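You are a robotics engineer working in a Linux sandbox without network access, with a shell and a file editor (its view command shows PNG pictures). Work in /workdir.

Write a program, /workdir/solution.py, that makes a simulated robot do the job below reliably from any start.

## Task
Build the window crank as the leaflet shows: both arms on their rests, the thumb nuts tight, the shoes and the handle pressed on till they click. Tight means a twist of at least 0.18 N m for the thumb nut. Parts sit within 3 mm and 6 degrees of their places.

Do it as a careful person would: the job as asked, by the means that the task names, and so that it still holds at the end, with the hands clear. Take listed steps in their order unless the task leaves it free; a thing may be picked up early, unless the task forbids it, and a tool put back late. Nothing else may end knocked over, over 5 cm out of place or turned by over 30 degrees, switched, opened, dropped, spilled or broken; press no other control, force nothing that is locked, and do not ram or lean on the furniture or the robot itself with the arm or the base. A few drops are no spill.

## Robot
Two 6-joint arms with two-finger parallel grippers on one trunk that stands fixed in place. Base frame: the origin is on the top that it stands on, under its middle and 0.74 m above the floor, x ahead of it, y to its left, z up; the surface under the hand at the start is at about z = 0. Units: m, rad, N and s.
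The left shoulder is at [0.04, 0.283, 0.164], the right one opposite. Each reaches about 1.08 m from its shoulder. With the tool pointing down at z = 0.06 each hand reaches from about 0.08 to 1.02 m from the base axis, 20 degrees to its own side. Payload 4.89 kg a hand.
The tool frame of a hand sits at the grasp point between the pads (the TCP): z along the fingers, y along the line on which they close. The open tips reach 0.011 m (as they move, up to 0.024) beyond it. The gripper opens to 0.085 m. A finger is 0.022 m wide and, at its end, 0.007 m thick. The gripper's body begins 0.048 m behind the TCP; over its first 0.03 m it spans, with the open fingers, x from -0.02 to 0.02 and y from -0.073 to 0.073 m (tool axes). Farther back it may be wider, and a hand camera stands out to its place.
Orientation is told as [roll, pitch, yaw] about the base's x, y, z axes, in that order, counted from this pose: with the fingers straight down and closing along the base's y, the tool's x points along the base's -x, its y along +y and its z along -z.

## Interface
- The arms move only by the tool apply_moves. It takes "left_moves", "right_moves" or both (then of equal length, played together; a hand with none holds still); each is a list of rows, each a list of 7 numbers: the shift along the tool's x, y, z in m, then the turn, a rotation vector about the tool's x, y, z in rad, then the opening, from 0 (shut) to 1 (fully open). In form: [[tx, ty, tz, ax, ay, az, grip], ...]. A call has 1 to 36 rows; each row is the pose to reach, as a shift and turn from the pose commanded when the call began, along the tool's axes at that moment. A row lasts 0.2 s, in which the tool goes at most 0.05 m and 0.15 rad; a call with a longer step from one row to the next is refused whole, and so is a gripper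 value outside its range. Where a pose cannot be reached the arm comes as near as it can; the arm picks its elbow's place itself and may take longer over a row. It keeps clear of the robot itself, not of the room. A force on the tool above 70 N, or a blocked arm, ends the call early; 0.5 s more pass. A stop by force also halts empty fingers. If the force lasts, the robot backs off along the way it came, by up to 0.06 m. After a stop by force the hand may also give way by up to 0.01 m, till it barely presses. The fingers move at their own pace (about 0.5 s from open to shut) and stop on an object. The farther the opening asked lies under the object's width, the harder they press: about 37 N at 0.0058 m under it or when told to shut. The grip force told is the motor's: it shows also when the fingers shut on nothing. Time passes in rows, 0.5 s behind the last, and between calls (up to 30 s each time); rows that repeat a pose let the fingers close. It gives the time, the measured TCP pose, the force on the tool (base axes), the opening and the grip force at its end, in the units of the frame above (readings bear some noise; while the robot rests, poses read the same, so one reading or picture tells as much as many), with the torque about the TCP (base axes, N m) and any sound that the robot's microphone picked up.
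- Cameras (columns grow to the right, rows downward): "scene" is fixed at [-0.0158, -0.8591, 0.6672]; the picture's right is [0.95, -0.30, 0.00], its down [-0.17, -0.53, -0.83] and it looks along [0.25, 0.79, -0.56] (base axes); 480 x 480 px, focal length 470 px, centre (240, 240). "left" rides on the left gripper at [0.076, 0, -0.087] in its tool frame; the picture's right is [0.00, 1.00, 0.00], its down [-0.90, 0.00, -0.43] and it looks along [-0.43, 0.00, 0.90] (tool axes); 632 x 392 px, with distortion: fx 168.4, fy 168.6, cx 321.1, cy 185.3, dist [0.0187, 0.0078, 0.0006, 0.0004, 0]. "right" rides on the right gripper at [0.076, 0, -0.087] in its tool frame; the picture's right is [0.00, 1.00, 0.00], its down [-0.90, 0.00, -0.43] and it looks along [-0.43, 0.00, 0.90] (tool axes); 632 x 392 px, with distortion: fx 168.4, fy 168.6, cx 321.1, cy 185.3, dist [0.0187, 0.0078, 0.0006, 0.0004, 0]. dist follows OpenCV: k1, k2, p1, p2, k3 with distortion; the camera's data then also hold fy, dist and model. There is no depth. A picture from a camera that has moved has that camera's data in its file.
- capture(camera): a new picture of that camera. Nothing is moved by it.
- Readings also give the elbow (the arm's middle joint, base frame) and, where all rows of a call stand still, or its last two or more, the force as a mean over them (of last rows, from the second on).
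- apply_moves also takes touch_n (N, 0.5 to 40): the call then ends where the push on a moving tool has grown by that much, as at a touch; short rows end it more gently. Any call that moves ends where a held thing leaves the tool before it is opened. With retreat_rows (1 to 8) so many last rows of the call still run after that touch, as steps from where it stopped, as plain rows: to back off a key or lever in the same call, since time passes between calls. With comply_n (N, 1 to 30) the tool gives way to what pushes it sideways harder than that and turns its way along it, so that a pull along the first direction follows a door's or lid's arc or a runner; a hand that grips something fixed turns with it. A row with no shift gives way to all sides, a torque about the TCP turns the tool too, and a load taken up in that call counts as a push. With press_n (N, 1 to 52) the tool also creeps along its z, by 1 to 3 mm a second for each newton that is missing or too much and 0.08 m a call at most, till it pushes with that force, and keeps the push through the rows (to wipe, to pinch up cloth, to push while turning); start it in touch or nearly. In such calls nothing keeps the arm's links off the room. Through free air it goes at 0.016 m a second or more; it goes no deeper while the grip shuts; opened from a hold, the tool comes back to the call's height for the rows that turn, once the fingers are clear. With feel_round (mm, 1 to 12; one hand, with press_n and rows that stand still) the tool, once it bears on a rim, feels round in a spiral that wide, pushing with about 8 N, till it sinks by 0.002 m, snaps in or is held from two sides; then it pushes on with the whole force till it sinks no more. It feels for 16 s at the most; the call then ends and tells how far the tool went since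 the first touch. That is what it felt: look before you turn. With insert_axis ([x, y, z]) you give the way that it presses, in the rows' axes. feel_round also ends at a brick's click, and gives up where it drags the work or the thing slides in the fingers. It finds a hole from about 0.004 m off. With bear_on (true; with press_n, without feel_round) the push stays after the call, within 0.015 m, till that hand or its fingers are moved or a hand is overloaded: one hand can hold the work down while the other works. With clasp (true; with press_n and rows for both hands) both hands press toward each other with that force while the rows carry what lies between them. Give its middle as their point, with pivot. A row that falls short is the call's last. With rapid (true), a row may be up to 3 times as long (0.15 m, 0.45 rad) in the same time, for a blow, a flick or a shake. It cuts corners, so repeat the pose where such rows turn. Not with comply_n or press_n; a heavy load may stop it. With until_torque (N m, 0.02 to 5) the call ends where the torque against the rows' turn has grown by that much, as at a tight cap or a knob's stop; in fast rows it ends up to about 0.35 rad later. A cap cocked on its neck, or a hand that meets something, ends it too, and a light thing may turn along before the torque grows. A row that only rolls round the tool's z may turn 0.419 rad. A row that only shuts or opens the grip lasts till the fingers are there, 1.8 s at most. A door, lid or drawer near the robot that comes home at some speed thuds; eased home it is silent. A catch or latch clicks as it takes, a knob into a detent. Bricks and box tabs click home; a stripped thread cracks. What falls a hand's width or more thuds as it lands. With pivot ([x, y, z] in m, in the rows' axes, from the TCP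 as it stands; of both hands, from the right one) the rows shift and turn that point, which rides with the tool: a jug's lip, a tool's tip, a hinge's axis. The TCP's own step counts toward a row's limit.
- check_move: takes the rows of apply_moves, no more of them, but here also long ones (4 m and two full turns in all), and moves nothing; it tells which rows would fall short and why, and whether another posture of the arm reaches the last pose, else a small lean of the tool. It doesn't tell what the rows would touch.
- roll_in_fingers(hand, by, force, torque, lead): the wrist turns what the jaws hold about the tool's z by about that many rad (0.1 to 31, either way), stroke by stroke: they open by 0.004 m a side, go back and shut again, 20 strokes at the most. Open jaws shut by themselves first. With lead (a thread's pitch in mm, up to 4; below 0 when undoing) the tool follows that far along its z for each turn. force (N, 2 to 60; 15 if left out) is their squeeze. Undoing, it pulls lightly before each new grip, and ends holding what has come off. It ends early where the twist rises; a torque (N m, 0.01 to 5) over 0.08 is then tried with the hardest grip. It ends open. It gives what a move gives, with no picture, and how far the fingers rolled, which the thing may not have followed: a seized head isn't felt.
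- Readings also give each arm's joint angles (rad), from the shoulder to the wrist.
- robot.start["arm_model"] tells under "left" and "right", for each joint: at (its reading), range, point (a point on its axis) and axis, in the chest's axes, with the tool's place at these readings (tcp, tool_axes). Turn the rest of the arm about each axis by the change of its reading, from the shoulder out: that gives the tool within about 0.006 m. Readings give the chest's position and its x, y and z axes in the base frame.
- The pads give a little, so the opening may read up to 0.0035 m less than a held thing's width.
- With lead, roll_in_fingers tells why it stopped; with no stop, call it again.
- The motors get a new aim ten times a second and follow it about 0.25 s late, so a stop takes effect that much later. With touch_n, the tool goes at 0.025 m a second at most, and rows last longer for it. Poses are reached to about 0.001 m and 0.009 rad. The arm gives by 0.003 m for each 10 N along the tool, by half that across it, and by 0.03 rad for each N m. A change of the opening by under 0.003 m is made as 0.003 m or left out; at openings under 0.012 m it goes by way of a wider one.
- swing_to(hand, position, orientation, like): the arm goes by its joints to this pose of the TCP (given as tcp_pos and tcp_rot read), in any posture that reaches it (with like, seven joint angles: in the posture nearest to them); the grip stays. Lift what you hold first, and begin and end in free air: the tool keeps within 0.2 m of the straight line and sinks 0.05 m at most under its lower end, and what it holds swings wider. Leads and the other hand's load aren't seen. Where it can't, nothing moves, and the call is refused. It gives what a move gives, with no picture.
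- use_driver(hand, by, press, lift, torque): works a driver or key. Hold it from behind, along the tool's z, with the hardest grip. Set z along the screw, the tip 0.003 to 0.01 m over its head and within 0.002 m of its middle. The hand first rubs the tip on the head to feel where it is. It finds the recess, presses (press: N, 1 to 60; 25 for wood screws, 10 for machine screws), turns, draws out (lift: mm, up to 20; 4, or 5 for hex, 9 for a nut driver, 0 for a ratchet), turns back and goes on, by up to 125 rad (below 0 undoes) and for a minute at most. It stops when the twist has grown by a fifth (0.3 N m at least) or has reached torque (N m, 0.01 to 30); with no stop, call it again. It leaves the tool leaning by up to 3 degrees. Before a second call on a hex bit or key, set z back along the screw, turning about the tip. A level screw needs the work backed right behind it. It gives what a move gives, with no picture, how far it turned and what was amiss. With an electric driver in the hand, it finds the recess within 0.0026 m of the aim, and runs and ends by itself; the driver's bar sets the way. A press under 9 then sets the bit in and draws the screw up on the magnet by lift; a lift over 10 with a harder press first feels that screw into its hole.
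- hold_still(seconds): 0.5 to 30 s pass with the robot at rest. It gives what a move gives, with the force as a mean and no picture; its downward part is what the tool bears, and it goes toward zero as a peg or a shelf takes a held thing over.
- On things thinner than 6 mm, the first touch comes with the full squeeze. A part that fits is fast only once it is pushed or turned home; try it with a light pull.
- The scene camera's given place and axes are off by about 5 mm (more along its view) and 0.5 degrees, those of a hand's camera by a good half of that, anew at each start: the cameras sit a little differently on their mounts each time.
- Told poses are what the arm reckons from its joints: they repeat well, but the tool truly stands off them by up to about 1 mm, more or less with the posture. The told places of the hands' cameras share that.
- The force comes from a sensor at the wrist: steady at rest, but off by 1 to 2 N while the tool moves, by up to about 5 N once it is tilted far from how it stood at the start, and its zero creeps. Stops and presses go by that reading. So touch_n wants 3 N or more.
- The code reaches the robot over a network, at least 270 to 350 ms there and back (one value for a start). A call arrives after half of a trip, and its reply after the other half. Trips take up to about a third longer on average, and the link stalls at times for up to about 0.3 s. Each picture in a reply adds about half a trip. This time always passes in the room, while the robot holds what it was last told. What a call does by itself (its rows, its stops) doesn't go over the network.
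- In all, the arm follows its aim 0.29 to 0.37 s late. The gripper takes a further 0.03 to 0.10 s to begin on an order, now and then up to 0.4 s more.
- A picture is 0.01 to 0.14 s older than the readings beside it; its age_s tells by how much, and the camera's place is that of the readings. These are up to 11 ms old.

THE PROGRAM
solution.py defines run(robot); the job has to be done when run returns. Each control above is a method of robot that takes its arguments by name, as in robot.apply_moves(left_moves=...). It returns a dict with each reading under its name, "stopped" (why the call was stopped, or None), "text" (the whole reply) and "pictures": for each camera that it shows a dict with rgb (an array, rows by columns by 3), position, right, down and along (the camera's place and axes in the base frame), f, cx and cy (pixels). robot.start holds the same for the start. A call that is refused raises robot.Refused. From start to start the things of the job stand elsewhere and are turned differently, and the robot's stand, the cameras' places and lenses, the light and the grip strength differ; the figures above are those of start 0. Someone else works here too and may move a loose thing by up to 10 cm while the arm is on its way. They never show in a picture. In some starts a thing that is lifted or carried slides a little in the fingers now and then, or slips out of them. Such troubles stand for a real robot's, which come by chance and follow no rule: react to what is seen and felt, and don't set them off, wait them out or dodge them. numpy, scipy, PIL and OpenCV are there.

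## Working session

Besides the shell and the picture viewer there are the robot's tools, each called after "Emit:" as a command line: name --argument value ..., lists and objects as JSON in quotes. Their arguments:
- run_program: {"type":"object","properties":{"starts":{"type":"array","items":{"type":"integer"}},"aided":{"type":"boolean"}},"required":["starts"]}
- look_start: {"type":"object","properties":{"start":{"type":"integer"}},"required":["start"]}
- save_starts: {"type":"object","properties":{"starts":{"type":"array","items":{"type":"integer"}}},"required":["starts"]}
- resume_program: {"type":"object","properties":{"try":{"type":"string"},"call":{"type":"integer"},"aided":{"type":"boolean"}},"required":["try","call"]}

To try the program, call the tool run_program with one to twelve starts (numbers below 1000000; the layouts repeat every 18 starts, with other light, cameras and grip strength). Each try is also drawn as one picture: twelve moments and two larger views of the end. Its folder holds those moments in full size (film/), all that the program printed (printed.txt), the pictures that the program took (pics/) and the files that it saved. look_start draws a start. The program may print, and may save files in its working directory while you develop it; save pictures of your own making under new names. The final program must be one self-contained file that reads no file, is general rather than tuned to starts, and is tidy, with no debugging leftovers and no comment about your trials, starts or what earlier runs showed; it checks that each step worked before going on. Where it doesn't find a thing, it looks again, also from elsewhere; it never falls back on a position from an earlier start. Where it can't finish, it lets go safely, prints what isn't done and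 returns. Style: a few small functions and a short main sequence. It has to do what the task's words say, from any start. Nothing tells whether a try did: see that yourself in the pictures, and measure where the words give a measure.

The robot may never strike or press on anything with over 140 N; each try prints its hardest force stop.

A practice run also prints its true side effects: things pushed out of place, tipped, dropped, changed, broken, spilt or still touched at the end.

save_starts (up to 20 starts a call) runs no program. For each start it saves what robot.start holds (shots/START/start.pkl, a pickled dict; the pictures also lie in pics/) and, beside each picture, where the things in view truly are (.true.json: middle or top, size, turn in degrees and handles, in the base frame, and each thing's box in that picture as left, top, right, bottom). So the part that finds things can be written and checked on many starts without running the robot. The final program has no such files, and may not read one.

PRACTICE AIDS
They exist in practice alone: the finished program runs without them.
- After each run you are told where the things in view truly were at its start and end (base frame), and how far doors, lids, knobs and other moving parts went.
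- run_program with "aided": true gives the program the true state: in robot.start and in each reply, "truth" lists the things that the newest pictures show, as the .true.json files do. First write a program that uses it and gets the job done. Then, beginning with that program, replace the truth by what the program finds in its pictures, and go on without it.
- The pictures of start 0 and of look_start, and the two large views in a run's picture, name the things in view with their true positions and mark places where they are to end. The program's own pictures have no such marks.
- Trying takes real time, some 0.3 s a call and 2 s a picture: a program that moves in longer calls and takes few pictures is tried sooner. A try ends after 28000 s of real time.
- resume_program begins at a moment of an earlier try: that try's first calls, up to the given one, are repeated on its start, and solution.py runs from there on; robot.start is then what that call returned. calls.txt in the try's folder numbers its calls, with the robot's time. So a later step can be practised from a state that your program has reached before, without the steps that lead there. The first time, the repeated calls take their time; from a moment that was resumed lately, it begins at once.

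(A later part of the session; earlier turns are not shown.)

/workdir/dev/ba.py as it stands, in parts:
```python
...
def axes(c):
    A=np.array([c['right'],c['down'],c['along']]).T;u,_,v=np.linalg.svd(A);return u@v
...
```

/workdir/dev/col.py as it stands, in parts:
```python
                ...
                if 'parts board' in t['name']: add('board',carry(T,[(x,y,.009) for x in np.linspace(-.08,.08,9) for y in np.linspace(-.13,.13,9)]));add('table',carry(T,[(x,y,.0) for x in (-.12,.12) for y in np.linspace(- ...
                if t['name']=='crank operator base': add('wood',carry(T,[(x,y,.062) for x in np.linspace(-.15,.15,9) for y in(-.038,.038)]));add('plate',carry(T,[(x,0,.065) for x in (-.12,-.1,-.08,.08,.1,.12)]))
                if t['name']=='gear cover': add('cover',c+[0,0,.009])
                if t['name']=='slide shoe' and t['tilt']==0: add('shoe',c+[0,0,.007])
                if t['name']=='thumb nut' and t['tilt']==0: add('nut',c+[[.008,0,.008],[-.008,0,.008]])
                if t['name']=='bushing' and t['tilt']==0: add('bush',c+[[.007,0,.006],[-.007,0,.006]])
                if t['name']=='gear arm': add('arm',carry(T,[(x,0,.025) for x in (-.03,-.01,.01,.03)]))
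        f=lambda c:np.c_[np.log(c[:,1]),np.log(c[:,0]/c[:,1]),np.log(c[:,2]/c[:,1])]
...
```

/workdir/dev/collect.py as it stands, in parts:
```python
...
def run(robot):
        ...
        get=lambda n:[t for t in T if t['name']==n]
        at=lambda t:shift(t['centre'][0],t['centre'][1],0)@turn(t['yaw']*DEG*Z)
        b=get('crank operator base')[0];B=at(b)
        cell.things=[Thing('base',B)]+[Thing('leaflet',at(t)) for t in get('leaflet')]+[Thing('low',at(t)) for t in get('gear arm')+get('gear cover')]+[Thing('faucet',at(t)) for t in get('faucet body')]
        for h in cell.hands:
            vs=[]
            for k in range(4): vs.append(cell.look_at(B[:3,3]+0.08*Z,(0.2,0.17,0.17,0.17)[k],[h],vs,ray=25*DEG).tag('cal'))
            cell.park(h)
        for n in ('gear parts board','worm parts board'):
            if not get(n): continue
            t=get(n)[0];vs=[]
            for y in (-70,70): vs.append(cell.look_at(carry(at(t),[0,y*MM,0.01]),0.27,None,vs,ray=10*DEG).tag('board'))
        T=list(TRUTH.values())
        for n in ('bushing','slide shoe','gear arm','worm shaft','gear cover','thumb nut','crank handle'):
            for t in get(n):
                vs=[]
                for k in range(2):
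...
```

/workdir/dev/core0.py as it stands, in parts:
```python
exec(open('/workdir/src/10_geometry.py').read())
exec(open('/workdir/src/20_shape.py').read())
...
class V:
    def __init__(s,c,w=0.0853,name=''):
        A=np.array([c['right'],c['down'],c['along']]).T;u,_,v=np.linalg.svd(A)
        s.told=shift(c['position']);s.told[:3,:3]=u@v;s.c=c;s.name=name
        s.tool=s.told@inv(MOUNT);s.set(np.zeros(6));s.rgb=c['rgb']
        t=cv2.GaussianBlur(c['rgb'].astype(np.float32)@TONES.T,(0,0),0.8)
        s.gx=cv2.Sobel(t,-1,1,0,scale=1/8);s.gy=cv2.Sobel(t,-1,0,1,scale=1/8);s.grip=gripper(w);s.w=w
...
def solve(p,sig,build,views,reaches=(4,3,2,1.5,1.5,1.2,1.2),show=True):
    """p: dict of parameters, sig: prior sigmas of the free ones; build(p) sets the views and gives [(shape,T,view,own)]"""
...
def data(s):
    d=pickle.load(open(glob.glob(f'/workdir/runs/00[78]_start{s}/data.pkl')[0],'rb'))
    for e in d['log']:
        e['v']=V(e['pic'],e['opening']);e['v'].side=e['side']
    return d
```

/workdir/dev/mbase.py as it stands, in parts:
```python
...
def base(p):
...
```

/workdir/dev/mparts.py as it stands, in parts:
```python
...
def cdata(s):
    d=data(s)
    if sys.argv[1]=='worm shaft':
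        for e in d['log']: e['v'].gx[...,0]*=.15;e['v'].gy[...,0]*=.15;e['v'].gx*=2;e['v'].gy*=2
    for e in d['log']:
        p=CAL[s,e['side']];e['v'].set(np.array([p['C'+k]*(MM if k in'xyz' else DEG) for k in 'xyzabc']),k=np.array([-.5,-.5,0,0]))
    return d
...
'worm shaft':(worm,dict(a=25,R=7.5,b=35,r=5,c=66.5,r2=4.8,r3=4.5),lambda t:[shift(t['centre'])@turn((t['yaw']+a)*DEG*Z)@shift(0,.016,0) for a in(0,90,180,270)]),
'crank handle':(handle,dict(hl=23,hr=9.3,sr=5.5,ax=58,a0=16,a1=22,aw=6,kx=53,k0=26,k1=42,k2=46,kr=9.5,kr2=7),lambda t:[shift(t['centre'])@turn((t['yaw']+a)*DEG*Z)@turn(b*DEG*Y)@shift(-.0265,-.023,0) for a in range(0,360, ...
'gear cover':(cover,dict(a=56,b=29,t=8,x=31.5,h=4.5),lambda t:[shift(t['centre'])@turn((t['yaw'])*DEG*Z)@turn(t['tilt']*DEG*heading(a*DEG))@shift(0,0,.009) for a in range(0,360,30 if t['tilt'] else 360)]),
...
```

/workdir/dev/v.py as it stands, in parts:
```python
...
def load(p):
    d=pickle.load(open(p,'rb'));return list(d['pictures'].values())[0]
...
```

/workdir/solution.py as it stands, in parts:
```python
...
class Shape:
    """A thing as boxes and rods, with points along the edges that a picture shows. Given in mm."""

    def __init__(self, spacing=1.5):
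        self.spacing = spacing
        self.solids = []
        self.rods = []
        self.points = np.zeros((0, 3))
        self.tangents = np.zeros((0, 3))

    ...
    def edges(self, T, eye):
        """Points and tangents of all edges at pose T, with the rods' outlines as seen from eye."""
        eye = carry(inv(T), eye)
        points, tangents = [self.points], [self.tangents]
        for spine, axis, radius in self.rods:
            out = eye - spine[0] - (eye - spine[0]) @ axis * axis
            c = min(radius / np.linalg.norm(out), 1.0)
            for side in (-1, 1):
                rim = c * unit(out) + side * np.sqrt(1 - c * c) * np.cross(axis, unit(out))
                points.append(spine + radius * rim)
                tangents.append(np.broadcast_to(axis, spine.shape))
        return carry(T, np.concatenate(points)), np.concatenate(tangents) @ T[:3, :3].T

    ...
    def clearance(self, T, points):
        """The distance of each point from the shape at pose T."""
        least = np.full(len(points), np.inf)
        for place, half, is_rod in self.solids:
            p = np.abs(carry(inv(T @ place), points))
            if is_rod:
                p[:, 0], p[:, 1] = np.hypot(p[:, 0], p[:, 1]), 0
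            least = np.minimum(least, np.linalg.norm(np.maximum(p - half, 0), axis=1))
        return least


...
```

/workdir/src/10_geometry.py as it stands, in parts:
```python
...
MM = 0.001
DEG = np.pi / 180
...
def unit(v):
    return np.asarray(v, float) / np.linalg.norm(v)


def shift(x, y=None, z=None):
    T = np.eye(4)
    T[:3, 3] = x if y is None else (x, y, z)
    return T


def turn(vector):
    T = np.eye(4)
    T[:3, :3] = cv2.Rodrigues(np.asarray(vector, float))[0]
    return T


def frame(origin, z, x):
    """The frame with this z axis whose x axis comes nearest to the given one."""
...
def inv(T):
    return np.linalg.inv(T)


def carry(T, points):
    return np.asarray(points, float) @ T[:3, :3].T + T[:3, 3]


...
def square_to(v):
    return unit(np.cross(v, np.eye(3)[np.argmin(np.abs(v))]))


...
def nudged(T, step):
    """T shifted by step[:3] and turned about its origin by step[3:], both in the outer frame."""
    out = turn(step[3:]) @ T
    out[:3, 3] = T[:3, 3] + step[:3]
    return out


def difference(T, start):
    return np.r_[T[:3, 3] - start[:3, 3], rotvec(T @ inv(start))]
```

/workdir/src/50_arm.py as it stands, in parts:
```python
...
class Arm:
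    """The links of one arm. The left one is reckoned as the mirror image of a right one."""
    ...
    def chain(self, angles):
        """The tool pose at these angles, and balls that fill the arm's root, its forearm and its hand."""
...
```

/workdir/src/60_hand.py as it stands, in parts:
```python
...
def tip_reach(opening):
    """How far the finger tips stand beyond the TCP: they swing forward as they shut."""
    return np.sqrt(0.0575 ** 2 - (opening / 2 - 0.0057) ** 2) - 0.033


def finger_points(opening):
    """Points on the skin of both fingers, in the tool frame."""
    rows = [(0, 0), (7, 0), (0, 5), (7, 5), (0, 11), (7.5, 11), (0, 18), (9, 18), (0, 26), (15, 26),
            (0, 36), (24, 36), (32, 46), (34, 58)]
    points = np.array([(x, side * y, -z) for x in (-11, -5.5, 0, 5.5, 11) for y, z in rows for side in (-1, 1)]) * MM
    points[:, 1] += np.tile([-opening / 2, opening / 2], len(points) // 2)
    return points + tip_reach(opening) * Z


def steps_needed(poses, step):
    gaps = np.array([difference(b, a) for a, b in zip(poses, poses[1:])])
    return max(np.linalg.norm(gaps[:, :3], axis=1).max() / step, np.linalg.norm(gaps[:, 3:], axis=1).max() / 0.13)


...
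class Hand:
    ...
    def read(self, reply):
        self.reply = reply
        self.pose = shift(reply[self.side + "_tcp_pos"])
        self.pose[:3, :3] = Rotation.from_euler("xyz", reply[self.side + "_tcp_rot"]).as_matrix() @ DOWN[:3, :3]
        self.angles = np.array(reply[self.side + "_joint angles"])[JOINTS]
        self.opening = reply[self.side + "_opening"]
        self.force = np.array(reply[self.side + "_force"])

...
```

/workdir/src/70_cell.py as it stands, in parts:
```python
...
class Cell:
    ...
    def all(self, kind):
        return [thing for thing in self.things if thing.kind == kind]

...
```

View /tmp/a.png

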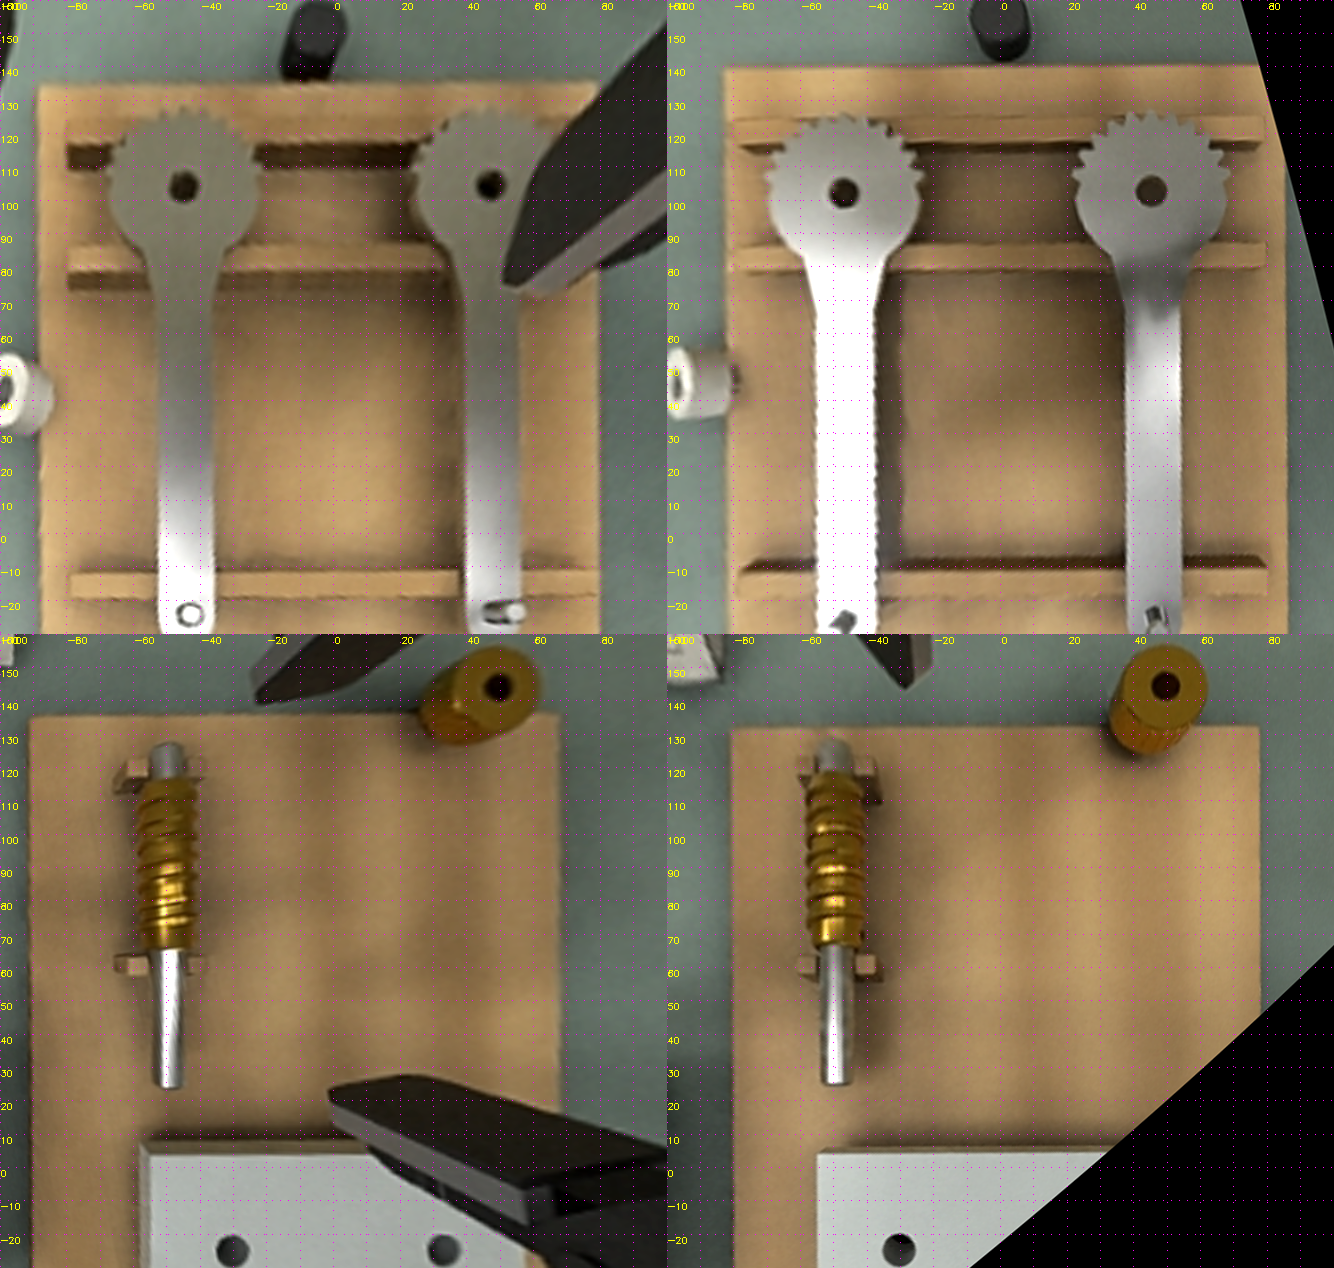

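```bash
cd /workdir && cat > src/20_shape.py <<'E'
# ---------------------------------------------------------------- shapes

Solid = collections.namedtuple("Solid", "place half round material")


class Shape:
    """A thing as boxes and rods, with points along the edges that a picture shows. Given in mm."""

    def __init__(self, material=None, spacing=1.5):
        self.material, self.spacing = material, spacing
        self.solids, self.rods = [], []
        self.points, self.tangents = np.zeros((2, 0, 3))

    def made_of(self, material):
        self.material = material
        return self

    def _along(self, length):
        n = max(2, round(length / self.spacing))
        return (np.arange(n)[:, None] + 0.5) / n

    def _add(self, points, tangents):
        self.points = np.r_[self.points, points * MM]
        self.tangents = np.r_[self.tangents, np.broadcast_to(tangents, points.shape)]
        return self

    def line(self, *corners):
        corners = np.array(corners, float)
        for a, b in zip(corners, corners[1:]):
            self._add(a + self._along(np.linalg.norm(b - a)) * (b - a), unit(b - a))
        return self

    def outline(self, x, y, z):
        return self.line((x, y, z), (x, -y, z), (-x, -y, z), (-x, y, z), (x, y, z))

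    def ring(self, centre, axis, radius, start=0, sweep=360):
        u = square_to(axis) if sweep == 360 else X
        v = np.cross(axis, u)
        a = (start + sweep * self._along(sweep * DEG * radius)) * DEG
        return self._add(centre + radius * (np.cos(a) * u + np.sin(a) * v), np.cos(a) * v - np.sin(a) * u)

    def box(self, xs, ys, zs, edges=False, place=np.eye(4)):
        low, high = np.sort(np.array([xs, ys, zs], float)).T
        self.solids.append(Solid(place @ shift((low + high) / 2 * MM), (high - low) / 2 * MM, False, self.material))
        for a, b in itertools.combinations(itertools.product(xs, ys, zs), 2):
            if edges and np.count_nonzero(np.subtract(a, b)) == 1:
                self.line(a, b)
        return self

    def rod(self, a, b, radius, rims=(True, True), sides=True):
        a, b = np.array(a, float), np.array(b, float)
        axis, length = unit(b - a), np.linalg.norm(b - a)
        self.solids.append(Solid(frame((a + b) / 2 * MM, axis, square_to(axis)),
                                 np.array([radius, radius, length / 2]) * MM, True, self.material))
        if sides:
            self.rods.append(((a + self._along(length) * (b - a)) * MM, axis, radius * MM))
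        for end in itertools.compress((a, b), rims):
            self.ring(end, axis, radius)
        return self

    @functools.cached_property
    def stacked(self):
        places, halves, rounds, _ = map(np.array, zip(*self.solids))
        return inv(places), halves[:, None], rounds[:, None]

    @functools.cached_property
    def skin(self):
        """Points on the corners and rims of all solids."""
        corners = np.array(list(itertools.product((-1, 0, 1), (-1, 0, 1), (-1, 1))))
        rims = corners / np.maximum(np.linalg.norm(corners[:, :2], axis=1, keepdims=True) * [1, 1, 0], 1)
        return np.concatenate([carry(s.place, (rims if s.round else corners) * s.half) for s in self.solids])

    @functools.cached_property
    def size(self):
        return np.linalg.norm(self.skin, axis=1).max()

    def local(self, T, points):
        """The points in the frame of each solid."""
        back = self.stacked[0] @ inv(T)
        return points @ back[:, :3, :3].transpose(0, 2, 1) + back[:, None, :3, 3]

    def edges(self, T, eye):
        """Points and tangents of all edges at pose T, with the rods' outlines as seen from eye."""
        eye = carry(inv(T), eye)
        points, tangents = [self.points], [self.tangents]
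        for spine, axis, radius in self.rods:
            out = eye - spine[0] - (eye - spine[0]) @ axis * axis
            c = min(radius / np.linalg.norm(out), 1.0)
            sideways = np.sqrt(1 - c * c) * np.cross(axis, unit(out))
            points += [spine + radius * (c * unit(out) + side * sideways) for side in (-1, 1)]
            tangents += [np.broadcast_to(axis, spine.shape)] * 2
        return carry(T, np.concatenate(points)), np.concatenate(tangents) @ T[:3, :3].T

    def hides(self, T, points, eye, margin=-0.15 * MM):
        """For each solid at pose T, which of the points it hides from eye."""
        _, halves, rounds = self.stacked
        halves = halves + margin
        start = self.local(T, points)
        way = self.local(T, eye[None]) - start + 1e-12
        a, b = (-halves - start) / way, (halves - start) / way
        enter, leave = np.maximum(np.minimum(a, b).max(2), 0), np.minimum(np.maximum(a, b).min(2), 1)
        start, way = start[..., :2], way[..., :2]
        nearest = np.clip(-(start * way).sum(2) / (way * way).sum(2), enter, leave)
        off_axis = np.linalg.norm(start + nearest[..., None] * way, axis=2)
        return (enter < leave) & (~rounds | (off_axis < halves[..., 0]))

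    def clearance(self, T, points):
        """The distance of each point from the shape at pose T."""
        _, halves, rounds = self.stacked
        x, y, z = np.abs(self.local(T, points)).transpose(2, 0, 1)
        offsets = np.stack([np.where(rounds, np.hypot(x, y), x), np.where(rounds, 0, y), z], -1)
        return np.linalg.norm(np.maximum(offsets - halves, 0), axis=2).min(0)


E
cat > src/30_parts.py <<'E'
# ---------------------------------------------------------------- the things of the job

def base_shape():
    """x runs along the base, and the crank side is at -y."""
    s = Shape("wood", 3).box((-180, 180), (-45, 45), (0, 62))
    s.made_of("grey").box((-172.4, 172.4), (-30.6, 30.6), (62, 65)).outline(172.4, 30.6, 65)
    s.line((45, -45, 24), (157, -45, 24), (157, -45, 43), (45, -45, 43), (45, -45, 24))
    for k, j in itertools.product((-1, 1), repeat=2):
        s.box((k * 5.75, k * 49.9), (j * 25.9, j * 30.1), (65, 90.1), edges=True).ring((k * 100, j * 20, 67.7), Z, 3)
    for k in (-1, 1):
        s.box((-5.75, 5.75), (k * 25.9, k * 30.1), (65, 75), edges=True)
        s.rod((k * 31.5, 0, 65), (k * 31.5, 0, 111.7), 3.85, (True, False)).ring((k * 31.5, 0, 112.7), Z, 2.9)
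        s.box((k * 146.5, k * 167.4), (-10.3, 11), (65, 77.3), edges=True)
        s.box((k * 146.5, k * 167.4), (-12.6, -10.3), (65, 83.2), edges=True)
    return s


def arm_shape():
    s = Shape("grey", 2).rod((0, 0, 0), (0, 0, 4), 22, (False, False), False).ring((0, 0, 4), Z, 4.1)
    s.ring((0, 0, 4), Z, 22.2, 35, 45).ring((0, 0, 4), Z, 22.2, -80, 45).ring((126.9, 0, 4), Z, 8.2, -90, 180)
    for k in (-1, 1):
        s.line((20, k * 11.8, 4), (35.3, k * 8.2, 4), (126.9, k * 8.2, 4))
    s.box((20, 133), (-8, 8), (0, 4))
    return s.rod((126.5, 0, 4), (126.5, 0, 14), 3.5, (False, False), False)


def worm_shape():
    s = Shape("brass").rod((0, -24.7, 0), (0, 24.7, 0), 7.8).made_of("grey")
    return s.rod((0, 24.7, 0), (0, 35.6, 0), 5, (False, True)).rod((0, -24.7, 0), (0, -66, 0), 4.6, (False, True))


def handle_shape():
    """The socket's mouth is at the origin and faces +y; the arm runs along x."""
    s = Shape("grey").rod((0, 0, 0), (0, -22, 0), 9.35).ring((0, 0, 0), Y, 5.5)
    s.box((9.35, 57.5), (-21.3, -15.2), (-4.6, 4.6), edges=True)
    return s.rod((53, -25, 0), (53, -43, 0), 9.45, (False, False)).rod((53, -43, 0), (53, -46.2, 0), 6.8, (False, True), False)


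def cover_shape():
    s = Shape("grey", 2).box((-56, 56), (-29, 29), (10, 18)).outline(56.2, 29.15, 18)
    for k in (-1, 1):
        s.rod((k * 31.5, 0, 0), (k * 31.5, 0, 10), 9, (False, False), False).ring((k * 31.5, 0, 18), Z, 4.5)
    return s


def board_shape(*blocks):
    s = Shape("wood", 4).box((-90, 90), (-145, 145), (0, 9)).outline(90, 145, 9)
    for xs, y, top in blocks:
        s.box(xs, (y - 4, y + 4), (9, top))
    return s


def leaflet_shape():
    """Its foot lies along x, and it leans back towards +y."""
    s = Shape("grey", 6).box((-210, 210), (0, 4), (0, 297), place=turn(-27 * DEG * X))
    return s.box((-210, 210), (135, 195), (0, 250)).line((-210, 0, 0), (210, 0, 0))


def bored(shape, radius, *heights):
    for z in heights:
        shape.ring((0, 0, z), Z, radius)
    return shape


SHAPES = {
    "base": base_shape(),
    "leaflet": leaflet_shape(),
    "gear board": board_shape(*[((-79, 79), y, 21) for y in (-15, 83, 121)]),
    "worm board": board_shape(*[((-62, -38), y, 26) for y in (61, 119)]),
    "worm": worm_shape(),
    "arm": arm_shape(),
    "cover": cover_shape(),
    "handle": handle_shape(),
    "bushing": bored(Shape("white", 1).rod((0, 0, -6), (0, 0, 6), 10.75), 4.55, -6, 6),
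    "shoe": bored(Shape("black", 1).rod((0, 0, -7), (0, 0, 6.5), 8.9), 4.6, -7),
    "nut": bored(Shape("brass", 1).rod((0, 0, -5.2), (0, 0, 5.2), 12.8).rod((0, 0, -11.4), (0, 0, -5.2), 6.6, (True, False)),
                 4.15, -11.4, 5.5),
}
STOCK = {"cover": 1, "arm": 2, "worm": 1, "handle": 1, "nut": 2, "bushing": 2, "shoe": 2}
ROUND = ("bushing", "shoe", "nut")


class Thing:
    def __init__(self, kind, pose):
        self.kind, self.pose = kind, pose
        self.shape = SHAPES[kind]
        self.loose = kind in STOCK

    @property
    def middle(self):
        return carry(self.pose, middle_of(self.kind))


@functools.cache
def middle_of(kind):
    skin = SHAPES[kind].skin
    return np.zeros(3) if kind in ROUND else (skin.min(0) + skin.max(0)) / 2


E
cat > src/40_view.py <<'E'
# ---------------------------------------------------------------- pictures

MOUNT = frame([0.0762, 0, -0.0865], [-0.4305, 0, 0.9026], Y)
TONES = np.array([[0.33, 0.34, 0.33], [1, -1, 0], [0.5, 0.5, -1]], np.float32)
MATERIALS = ("table", "wood", "brass", "grey", "white", "black")


def hues(rgb):
    """Brightness, redness and blueness, as logarithms."""
    r, g, b = np.log(cv2.GaussianBlur(rgb.astype(np.float32), (0, 0), 0.7) + 4).transpose(2, 0, 1)
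    return g, r - g, b - g


def table_hue(rgb):
    """The greenest common hue of a picture; all other hues are taken against it."""
    _, red, blue = hues(rgb)
    steps = np.arange(-0.5, 0.3, 0.01)
    counts = cv2.GaussianBlur(np.histogram2d(red.ravel(), blue.ravel(), [steps, steps])[0], (0, 0), 1)
    best = np.argmax(counts * np.exp(-20 * np.maximum(steps[:-1, None], -0.22)))
    return steps[list(np.unravel_index(best, counts.shape))] + 0.005


def paint(rgb, table):
    """For each material, how much each pixel looks like it."""
    light, red, blue = hues(rgb)
    red, blue = red - np.float32(table[0]), blue - np.float32(table[1])

    def near(r, b, r_range, b_range):
        return np.exp(-((red - r) / r_range) ** 4 - ((blue - b) / b_range) ** 4)

    table, wood, grey = near(0, 0, 0.045, 0.07), near(0.35, -0.27, 0.14, 0.2), near(0.115, 0.03, 0.065, 0.14)
    ground = table + wood + np.float32(1e-3)
    light = light - cv2.blur(light * ground, (41, 41)) / cv2.blur(ground, (41, 41))
    white = np.clip(0.5 + (light + 0.1) / 0.3, 0, 1)
    black = np.clip(0.5 - (light + 0.2) / 0.3, 0, 1) * near(0.11, 0.03, 0.09, 0.17)
    brass = np.clip(0.5 - (blue + 0.55) / 0.15, 0, 1)
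    return dict(zip(MATERIALS, (table, wood, brass, grey, grey * white, black)))


def sample(image, pixels):
    return cv2.remap(image, np.atleast_3d(pixels).astype(np.float32), None, cv2.INTER_LINEAR)


class View:
    """A picture of a hand's camera. Blockers are the shapes, with their poses, that may hide things in it."""

    def __init__(self, picture, hand, blockers=(), balls=np.zeros((0, 4))):
        self.picture, self.hand, self.balls = picture, hand, balls
        self.tool = frame(picture["position"], picture["along"], picture["right"]) @ inv(MOUNT)
        self.blockers = [(gripper_shape(hand.opening), self.tool), *blockers]
        tones = cv2.GaussianBlur(picture["rgb"].astype(np.float32) @ TONES.T, (0, 0), 0.8)
        self.slopes = np.dstack([cv2.Sobel(tones, -1, *way, scale=1 / 8) for way in ((1, 0), (0, 1))])
        self.faint = 4 + 1.5 * np.median(np.abs(self.slopes[..., 0]))

    @functools.cached_property
    def materials(self):
        return paint(self.picture["rgb"], self.hand.table_hue)

    @property
    def camera(self):
        return self.tool @ self.hand.mount

    @property
    def eye(self):
        return self.camera[:3, 3]

    def project(self, points):
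        lens = self.picture
        x, y, z = np.moveaxis(carry(inv(self.camera), points), -1, 0)
        x, y = np.array([x, y]) / np.maximum(z, 1e-3)
        k1, k2, p1, p2, k3 = lens["dist"]
        r2 = np.minimum(x * x + y * y, 9)
        gain = 1 + r2 * (k1 + r2 * (k2 + r2 * k3))
        return np.stack([lens["f"] * (x * gain + 2 * p1 * x * y + p2 * (r2 + 2 * x * x)) + lens["cx"] - 0.5,
                         lens["fy"] * (y * gain + 2 * p2 * x * y + p1 * (r2 + 2 * y * y)) + lens["cy"] - 0.5], -1)

    def hidden_by(self, shape, T, points, margin):
        eye = self.eye
        rays, offset = points - eye, T[:3, 3] - eye
        sideways = offset @ offset - (rays @ offset) ** 2 / (rays * rays).sum(1)
        hidden = sideways < (shape.size + margin) ** 2
        hidden[hidden] = shape.hides(T, points[hidden], eye, margin).any(0)
        return hidden

    def sees(self, points, border=3):
        """Which of the points are in the picture and not behind the robot or a blocker."""
        pixels = self.project(points)
        seen = ((pixels > border) & (pixels < np.array(self.slopes.shape[1::-1]) - 1 - border)).all(1)
        for shape, T in self.blockers:
            seen[seen] = ~self.hidden_by(shape, T, points[seen], 1.5 * MM)
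        rays, spans = (points[seen] - self.eye).astype(np.float32), self.balls[:, :3] - self.eye
        far = np.linalg.norm(rays, axis=1, keepdims=True)
        grazing = np.sqrt(np.maximum((spans * spans).sum(1) - self.balls[:, 3] ** 2, 0))
        seen[seen] = ~((rays / far @ spans.T.astype(np.float32) > grazing) & (far > grazing - 0.03)).any(1)
        return seen

    def edges(self, shape, T, reach):
        """Looks for the shape's edges within reach pixels of where they should be. For each point: its place,
        the pixels that it moves across its edge for a shift, the pixels that it is off, and the edge's clarity."""
        points, tangents = shape.edges(T, self.eye)
        keep = self.sees(points, reach + 2)
        keep[keep] = ~shape.hides(T, points[keep], self.eye).any(0)
        points, tangents = points[keep], tangents[keep]
        if not len(points):
            return points, points, np.zeros(0), np.zeros(0)
        pixels = self.project(points)
        rates = (self.project(points[:, None] + 1e-5 * np.eye(3)) - pixels[:, None]) / 1e-5
        normals = np.einsum("ni,nij->nj", tangents, rates) @ [[0, 1], [-1, 0]]
        normals /= np.linalg.norm(normals, axis=1, keepdims=True) + 1e-9
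        offsets = np.arange(-reach - 0.5, reach + 0.6, 0.5)
        slopes = sample(self.slopes, pixels[:, None] + offsets[:, None] * normals[:, None])
        across = slopes[..., :3] * normals[:, None, :1] + slopes[..., 3:] * normals[:, None, 1:]
        strength = np.linalg.norm(across, axis=2)
        before, here, after = strength[:, :-2], strength[:, 1:-1], strength[:, 2:]
        peaks = np.where((here >= before) & (here >= after), here * np.exp(-(offsets[1:-1] / reach) ** 2), 0)
        best = np.arange(len(points)), peaks.argmax(1)
        before, here, after = before[best], here[best], after[best]
        misses = offsets[best[1] + 1] + np.clip(0.25 * (before - after) / np.minimum(before - 2 * here + after, -1e-6), -0.25, 0.25)
        square = np.minimum(here ** 2 / ((slopes[best[0], best[1] + 1] ** 2).sum(1) + 1e-6) / 0.8, 1)
        clarity = (peaks[best] > 0) * square * here ** 2 / (here ** 2 + self.faint ** 2)
        return points, np.einsum("nij,nj->ni", rates, normals), misses, clarity

    def colouring(self, shape, T):
        """The share of the shape's inside that has its material's colour; None if it is mostly out of sight."""
        marks = np.array([[-0.55, 0, 0], [0.55, 0, 0], [0, -0.55, 0], [0, 0.55, 0], [0, 0, -0.55], [0, 0, 0.55]])
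        points = np.concatenate([carry(T @ solid.place, marks * solid.half) for solid in shape.solids])
        seen = self.sees(points)
        pixels = self.project(points).reshape(-1, 1, len(marks), 2)
        shares = np.concatenate([sample(self.materials[s.material], p)[0] for s, p in zip(shape.solids, pixels)])
        weights = np.repeat([np.prod(np.sort(solid.half)[1:]) for solid in shape.solids], len(marks))
        return np.average(shares[seen], weights=weights[seen]) if weights[seen].sum() > 0.4 * weights.sum() else None


def fit(shape, start, views, leeway, reaches=(4, 2.5, 1.5, 1.5), axes=np.eye(3), calibrate=False):
    """The pose near start at which the shape's edges lie on those of the views. Leeway is how far it may be off
    along and about the axes, in mm and degrees. With calibrate the camera's mount is corrected as well."""
    T, hand = start, views[0].hand
    scale = np.repeat([MM, DEG], 3)
    prior = np.zeros((12, 12))
    prior[:6, :6] = np.kron(np.eye(2), axes.T) / (np.array(leeway) * scale)[:, None]
    prior[6:, 6:] = np.diag(1 / (np.array([3, 3, 4, 0.4, 0.4, 0.4]) * scale))
    count = 12 if calibrate else 6
    for reach in reaches:
        rows, misses, weights = [], [], []
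        for view in views:
            points, rates, miss, clarity = view.edges(shape, T, reach)
            R = view.camera[:3, :3]
            rows.append(np.c_[rates, np.cross(points - T[:3, 3], rates), -rates @ R, -np.cross(points - view.eye, rates) @ R])
            misses.append(miss)
            weights.append(clarity * min(1, 60 / max(len(miss), 1)) / 0.4 ** 2)
        rows, misses, weights = np.concatenate(rows)[:, :count], np.concatenate(misses), np.concatenate(weights)
        stiffness = (prior.T @ prior)[:count, :count]
        strain = np.r_[difference(T, start), difference(inv(MOUNT) @ hand.mount, np.eye(4))][:count]
        step = np.zeros(count)
        for _ in range(4):
            weighted = rows.T * (weights / (1 + ((misses - rows @ step) * 3 / reach) ** 2))
            step = np.linalg.solve(weighted @ rows + stiffness, weighted @ misses - stiffness @ strain)
        T = nudged(T, step[:6])
        if calibrate:
            hand.mount = hand.mount @ nudged(np.eye(4), step[6:])
    return T


def support(shape, T, views):
    """For each edge point in sight, from 0 to 1, how well the views bear it out."""
    found = [view.edges(shape, T, 1.5) for view in views]
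    return np.concatenate([clarity * np.exp(-(misses / 0.8) ** 2) for _, _, misses, clarity in found])


def evidence(shape, T, views):
    return (support(shape, T, views) - 0.35).sum()


E
python3 - <<'E'
s=open('/workdir/src/10_geometry.py').read()
if 'collections' not in s: open('/workdir/src/10_geometry.py','w').write('import collections\n'+s)
s=open('/workdir/src/60_hand.py').read()
a=s.index('def finger_points');b=s.index('def steps_needed')
s=s[:a]+'''@functools.lru_cache(64)
def finger_points(opening):
    """Points on the skin of both fingers, in the tool frame."""
    pad = [(x, y, z) for x in (-11, -5.5, 0, 5.5, 11) for y in (0, 7) for z in (0, 6, 12, 20, 28, 37)]
    back = [(x, y, z) for x in (-8, 0, 8) for y, z in ((11, 9), (15, 17), (20, 26), (26, 36), (32, 46), (34, 58))]
    points = np.array(pad + back) * MM * [1, 1, -1] + [0, opening / 2, tip_reach(opening)]
    return np.r_[points, points * [1, -1, 1]]


def gripper_shape(opening):
    s, tip, inner = Shape(), tip_reach(opening) / MM, opening / 2 / MM
    for k in (-1, 1):
        s.box((-11, 11), (k * (inner + 1.5), k * (inner + 7)), (tip - 38, tip - 1.5))
        s.box((-8, 8), (k * (inner + 5), k * (inner + 13)), (tip - 45, tip - 7))
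        s.box((-20, 20), (k * (inner - 8), k * (inner + 34)), (-90, tip - 42))
    return s.box((-38, 38), (-75, 75), (-140, -50))


'''+s[b:]
open('/workdir/src/60_hand.py','w').write(s)
E
cat > dev/core.py <<'E'
import glob,pickle,sys,time,types
for f in sorted(glob.glob('/workdir/src/*.py')): exec(compile(open(f).read(),f,'exec'))
NAMES={'crank operator base':'base','gear parts board':'gear board','worm parts board':'worm board','worm shaft':'worm','gear arm':'arm','gear cover':'cover','crank handle':'handle','slide shoe':'shoe','thumb nut':'nut','bushing':'bushing','leaflet':'leaflet'}
def data(s,cal=True):
    d=pickle.load(open(glob.glob(f'/workdir/runs/00[78]_start{s}/data.pkl')[0],'rb'))
    H={k:types.SimpleNamespace(side=k,mount=MOUNT.copy(),arm=Arm(d['start'],k),table_hue=None) for k in('left','right')}
    for e in d['log']:
        h=H[e['side']];h.opening=e['opening']
        if h.table_hue is None: h.table_hue=table_hue(e['pic']['rgb'])
        B=[]
        for g,q in zip(H.values(),e['angles']): B+=g.arm.chain(q)[1:3 if g is h else 4]
        e['v']=View(e['pic'],h,balls=np.concatenate(B)+[0,0,0,.012])
    d['H']=H;d['get']=lambda k:[t for t in d['truth'] if NAMES.get(t['name'])==k]
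    d['views']=lambda tag,side=None:[e['v'] for e in d['log'] if e['tag']==tag and side in(None,e['side'])]
    b=d['get']('base')[0];d['B']=shift(*b['centre'][:2],0)@turn(b['yaw']*DEG*Z)
    if cal:
        for k,h in H.items(): h.base=fit(SHAPES['base'],d['B'],d['views']('cal',k),(5,5,.5,.1,.1,2),(6,4,3,2,1.5,1.5),calibrate=True)
    return d
def draw(v,items,P,w,h,z,gain=None):
    rgb=v.picture['rgb'];gain=gain or min(2,110/np.median(rgb[:200]))
    u0=np.round(v.project(np.array(P,float))-[w/2,h/2]);M=np.array([[1/z,0,u0[0]],[0,1/z,u0[1]]])
    im=np.clip(cv2.warpAffine(rgb,M,(int(w*z),int(h*z)),flags=cv2.INTER_CUBIC|cv2.WARP_INVERSE_MAP)*float(gain),0,255).astype(np.uint8)
    for sh,T in items:
        Q=v.edges(sh,T,1.5)[0]
        for q in (v.project(Q)-u0)*z:
            if abs(q).max()<5000: cv2.circle(im,(int(q[0]*8),int(q[1]*8)),6,(255,0,255),-1,16,3)
    return im[::-1,::-1].copy()
def grid(ims,n):
    ims=list(ims)
    while len(ims)%n: ims.append(ims[0]*0)
    return np.vstack([np.hstack(ims[i:i+n]) for i in range(0,len(ims),n)])
def save(n,im): cv2.imwrite(n,np.ascontiguousarray(im[...,::-1]) if im.ndim==3 else im)
np.set_printoptions(suppress=True,linewidth=170,precision=2)
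E
cat > /tmp/t.py <<'E'
exec(open('/workdir/dev/core.py').read())
for s in range(18,36):
    t=time.time();d=data(s);o=[]
    for k,h in d['H'].items():
        vs=d['views']('cal',k);sh=SHAPES['base'];F=h.base@turn(np.pi*Z)
        o+=[h.table_hue,support(sh,h.base,vs).mean().round(2),np.array([evidence(sh,h.base,[v])-evidence(sh,F,[v]) for v in vs]).round(0),(difference(h.base,d['B'])/np.repeat([MM,DEG],3))[:3].round(1)]
    print(s,*o,round(time.time()-t,1))
E
python3 /tmp/t.py
```

```text
Shell command timed out.
Tool interaction exceeded 880.0 seconds.
```

```bash

```

```text
(no output)
```

```bash
cd /workdir; ps aux --sort=-%cpu | head -5; free -m; ls src dev; nproc
```

```text
USER       PID %CPU %MEM    VSZ   RSS TTY      STAT START   TIME COMMAND
root        51 21.9  0.0      0     0 ?        S    13:07  13:51 [kswapd0]
root       353  0.5  0.0      0     0 ?        I<   13:07   0:20 [kworker/1:1H-kblockd]
root         1  0.4  0.3  67236 12916 ?        S<Ll 13:07   0:18 /process_api --firecracker-init --addr 0.0.0.0:2024 --max-ws-buffer-size 32768 --block-local-connections --log-vsock-port 5002 --control-vsock-port 5001 --listen-vsock-port 2024 --tcp-readiness-only --auth-required
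               total        used        free      shared  buff/cache   available
Mem:            3984         301        3756          13         100        3682
Swap:              0           0           0
dev:
ba.py
cal.pkl
calall.py
col.py
collect.py
core.py
core0.py
ex.py
fake.py
mbase.py
mparts.py
pbase.pkl
probe.py
probe_h.py
sheet.py
top.py
v.py

src:
10_geometry.py
20_shape.py
30_parts.py
40_view.py
50_arm.py
60_hand.py
70_cell.py
2
```

```bash
cd /workdir && python3 - <<'E'
s=open('src/40_view.py').read()
s=s.replace('''        tones = cv2.GaussianBlur(picture["rgb"].astype(np.float32) @ TONES.T, (0, 0), 0.8)
        self.slopes = np.dstack([cv2.Sobel(tones, -1, *way, scale=1 / 8) for way in ((1, 0), (0, 1))])
        self.faint = 4 + 1.5 * np.median(np.abs(self.slopes[..., 0]))
''','''
    @functools.cached_property
    def slopes(self):
        tones = cv2.GaussianBlur(cv2.transform(self.picture["rgb"].astype(np.float32), TONES), (0, 0), 0.8)
        return np.dstack([cv2.Sobel(tones, -1, *way, scale=1 / 8) for way in ((1, 0), (0, 1))])

    @functools.cached_property
    def faint(self):
        """The slope that an edge needs to stand out from the grain."""
        return 4 + 1.5 * np.median(np.abs(self.slopes[::3, ::3, 0]))
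''').replace("np.array(self.slopes.shape[1::-1])",'np.array(self.picture["rgb"].shape[1::-1])')
open('src/40_view.py','w').write(s)
s=open('dev/core.py').read()
s=s.replace("def data(s,cal=True):\n","def data(s,cal=True):\n    gc.collect()\n").replace("import glob,","import gc,glob,")
open('dev/core.py','w').write(s)
E
cat > py <<'E'
#!/bin/bash
ulimit -v 3000000; export OPENBLAS_NUM_THREADS=1 OMP_NUM_THREADS=1; exec timeout ${T:-500} python3 -u "$@"
E
chmod +x py; T=200 ./py /tmp/t.py
```

```text
18 [-0.09 -0.11] 0.47 [ 5.  5. 37. 63.] [0.2 0.7 0.3] [-0.09 -0.11] 0.49 [ 3. 16.  5. 14.] [-0.3  1.1  0.1] 0.5
19 [-0.12 -0.09] 0.53 [14. 22.  3.  6.] [0.3 0.9 0.5] [-0.12 -0.09] 0.52 [10.  2.  1. 18.] [ 0.8 -0.4  0.1] 0.5
20 [-0.1  -0.12] 0.49 [-7. -0. 42. 68.] [0.1 0.7 0.3] [-0.08 -0.16] 0.52 [ -5.   0. -13.  67.] [0.1 0.3 0.2] 0.5
21 [-0.1 -0.1] 0.55 [13. -0.  0. 66.] [ 0.4  0.3 -0. ] [-0.1  -0.11] 0.52 [ 0. 11. 52.  5.] [ 0.5 -0.7 -0.3] 0.5
22 [-0.1  -0.09] 0.52 [16.  0.  0. 23.] [ 0.2 -0.3  0.4] [-0.11 -0.11] 0.51 [42. 13. 56. 38.] [-0.4  0.2  0.1] 0.5
23 [-0.14 -0.1 ] 0.55 [56. -2. 44. 46.] [-0.5  0.3 -0.2] [-0.09 -0.13] 0.42 [ -7.  -6. -24.   2.] [-0.3  0.6  0.2] 0.5
24 [-0.08 -0.14] 0.46 [-9. 38.  0. 21.] [-0.3 -0.3  0.3] [-0.05 -0.16] 0.51 [ 9. 10.  2. 13.] [-0.6  0.9  0.4] 0.5
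25 [-0.11 -0.11] 0.55 [11. 41.  2. 12.] [0.3 0.5 0.3] [-0.07 -0.15] 0.52 [-5.  1. 24. 64.] [ 0.  -0.4  0.2] 0.5
26 [-0.1 -0.1] 0.52 [ 8.  0. 39. 73.] [-0.2  0.5 -0.2] [-0.08 -0.13] 0.47 [-2.  1. 19. 65.] [ 0.1 -0.7  0.2] 0.5
27 [-0.11 -0.09] 0.53 [ 4. 46. 20. 32.] [ 0.7 -0.3 -0.1] [-0.17 -0.04] 0.57 [55. -0.  1. 45.] [ 0.  -0.5 -0.4] 0.5
28 [-0.13 -0.11] 0.44 [ 2.  2. 38. 61.] [-0.  0.  0.] [-0.14 -0.11] 0.46 [-8.  0. 32. 65.] [-0.2  0.2  0.3] 0.5
29 [-0.15 -0.1 ] 0.55 [29. 29.  2. -6.] [ 0.9 -0.4  0.2] [-0.15 -0.11] 0.53 [ -3.  -1. -13.  69.] [-0.2 -0.8  0.2] 0.5
30 [-0.05 -0.15] 0.53 [ 9.  2. 41. 66.] [-1.1 -0.9  0.5] [-0.12 -0.11] 0.5 [ 4.  9.  3. 24.] [-0.2  0.4  0.5] 0.5
31 [-0.07 -0.11] 0.55 [33. 61. 14. -0.] [-0.9 -1.1  0.1] [-0.1 -0.1] 0.54 [-6. -6. -0. 47.] [-0.7  0.1  0.1] 0.5
32 [-0.07 -0.13] 0.55 [28. 57. 49.  9.] [-0.4  0.5  0.4] [-0.08 -0.11] 0.45 [ -8. -20.   2.  16.] [-0.2  0.4 -0.1] 0.5
33 [-0.09 -0.11] 0.54 [16. 34. 45. -6.] [ 0.4 -0.2  0.1] [-0.11 -0.11] 0.51 [ 8.  0.  1. 60.] [-0.5  0.1  0.1] 0.5
34 [-0.07 -0.13] 0.54 [-6. 37.  1. 23.] [-0.4 -0.2  0.2] [-0.09 -0.14] 0.5 [-2. 29.  6. 24.] [-0.4  0.7  0. ] 0.5
35 [-0.18 -0.07] 0.56 [29.  0.  2. 65.] [-0.  -0.1 -0. ] [-0.11 -0.1 ] 0.52 [ 2. 16. 57. 26.] [0.3 0.5 0.2] 0.5
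```

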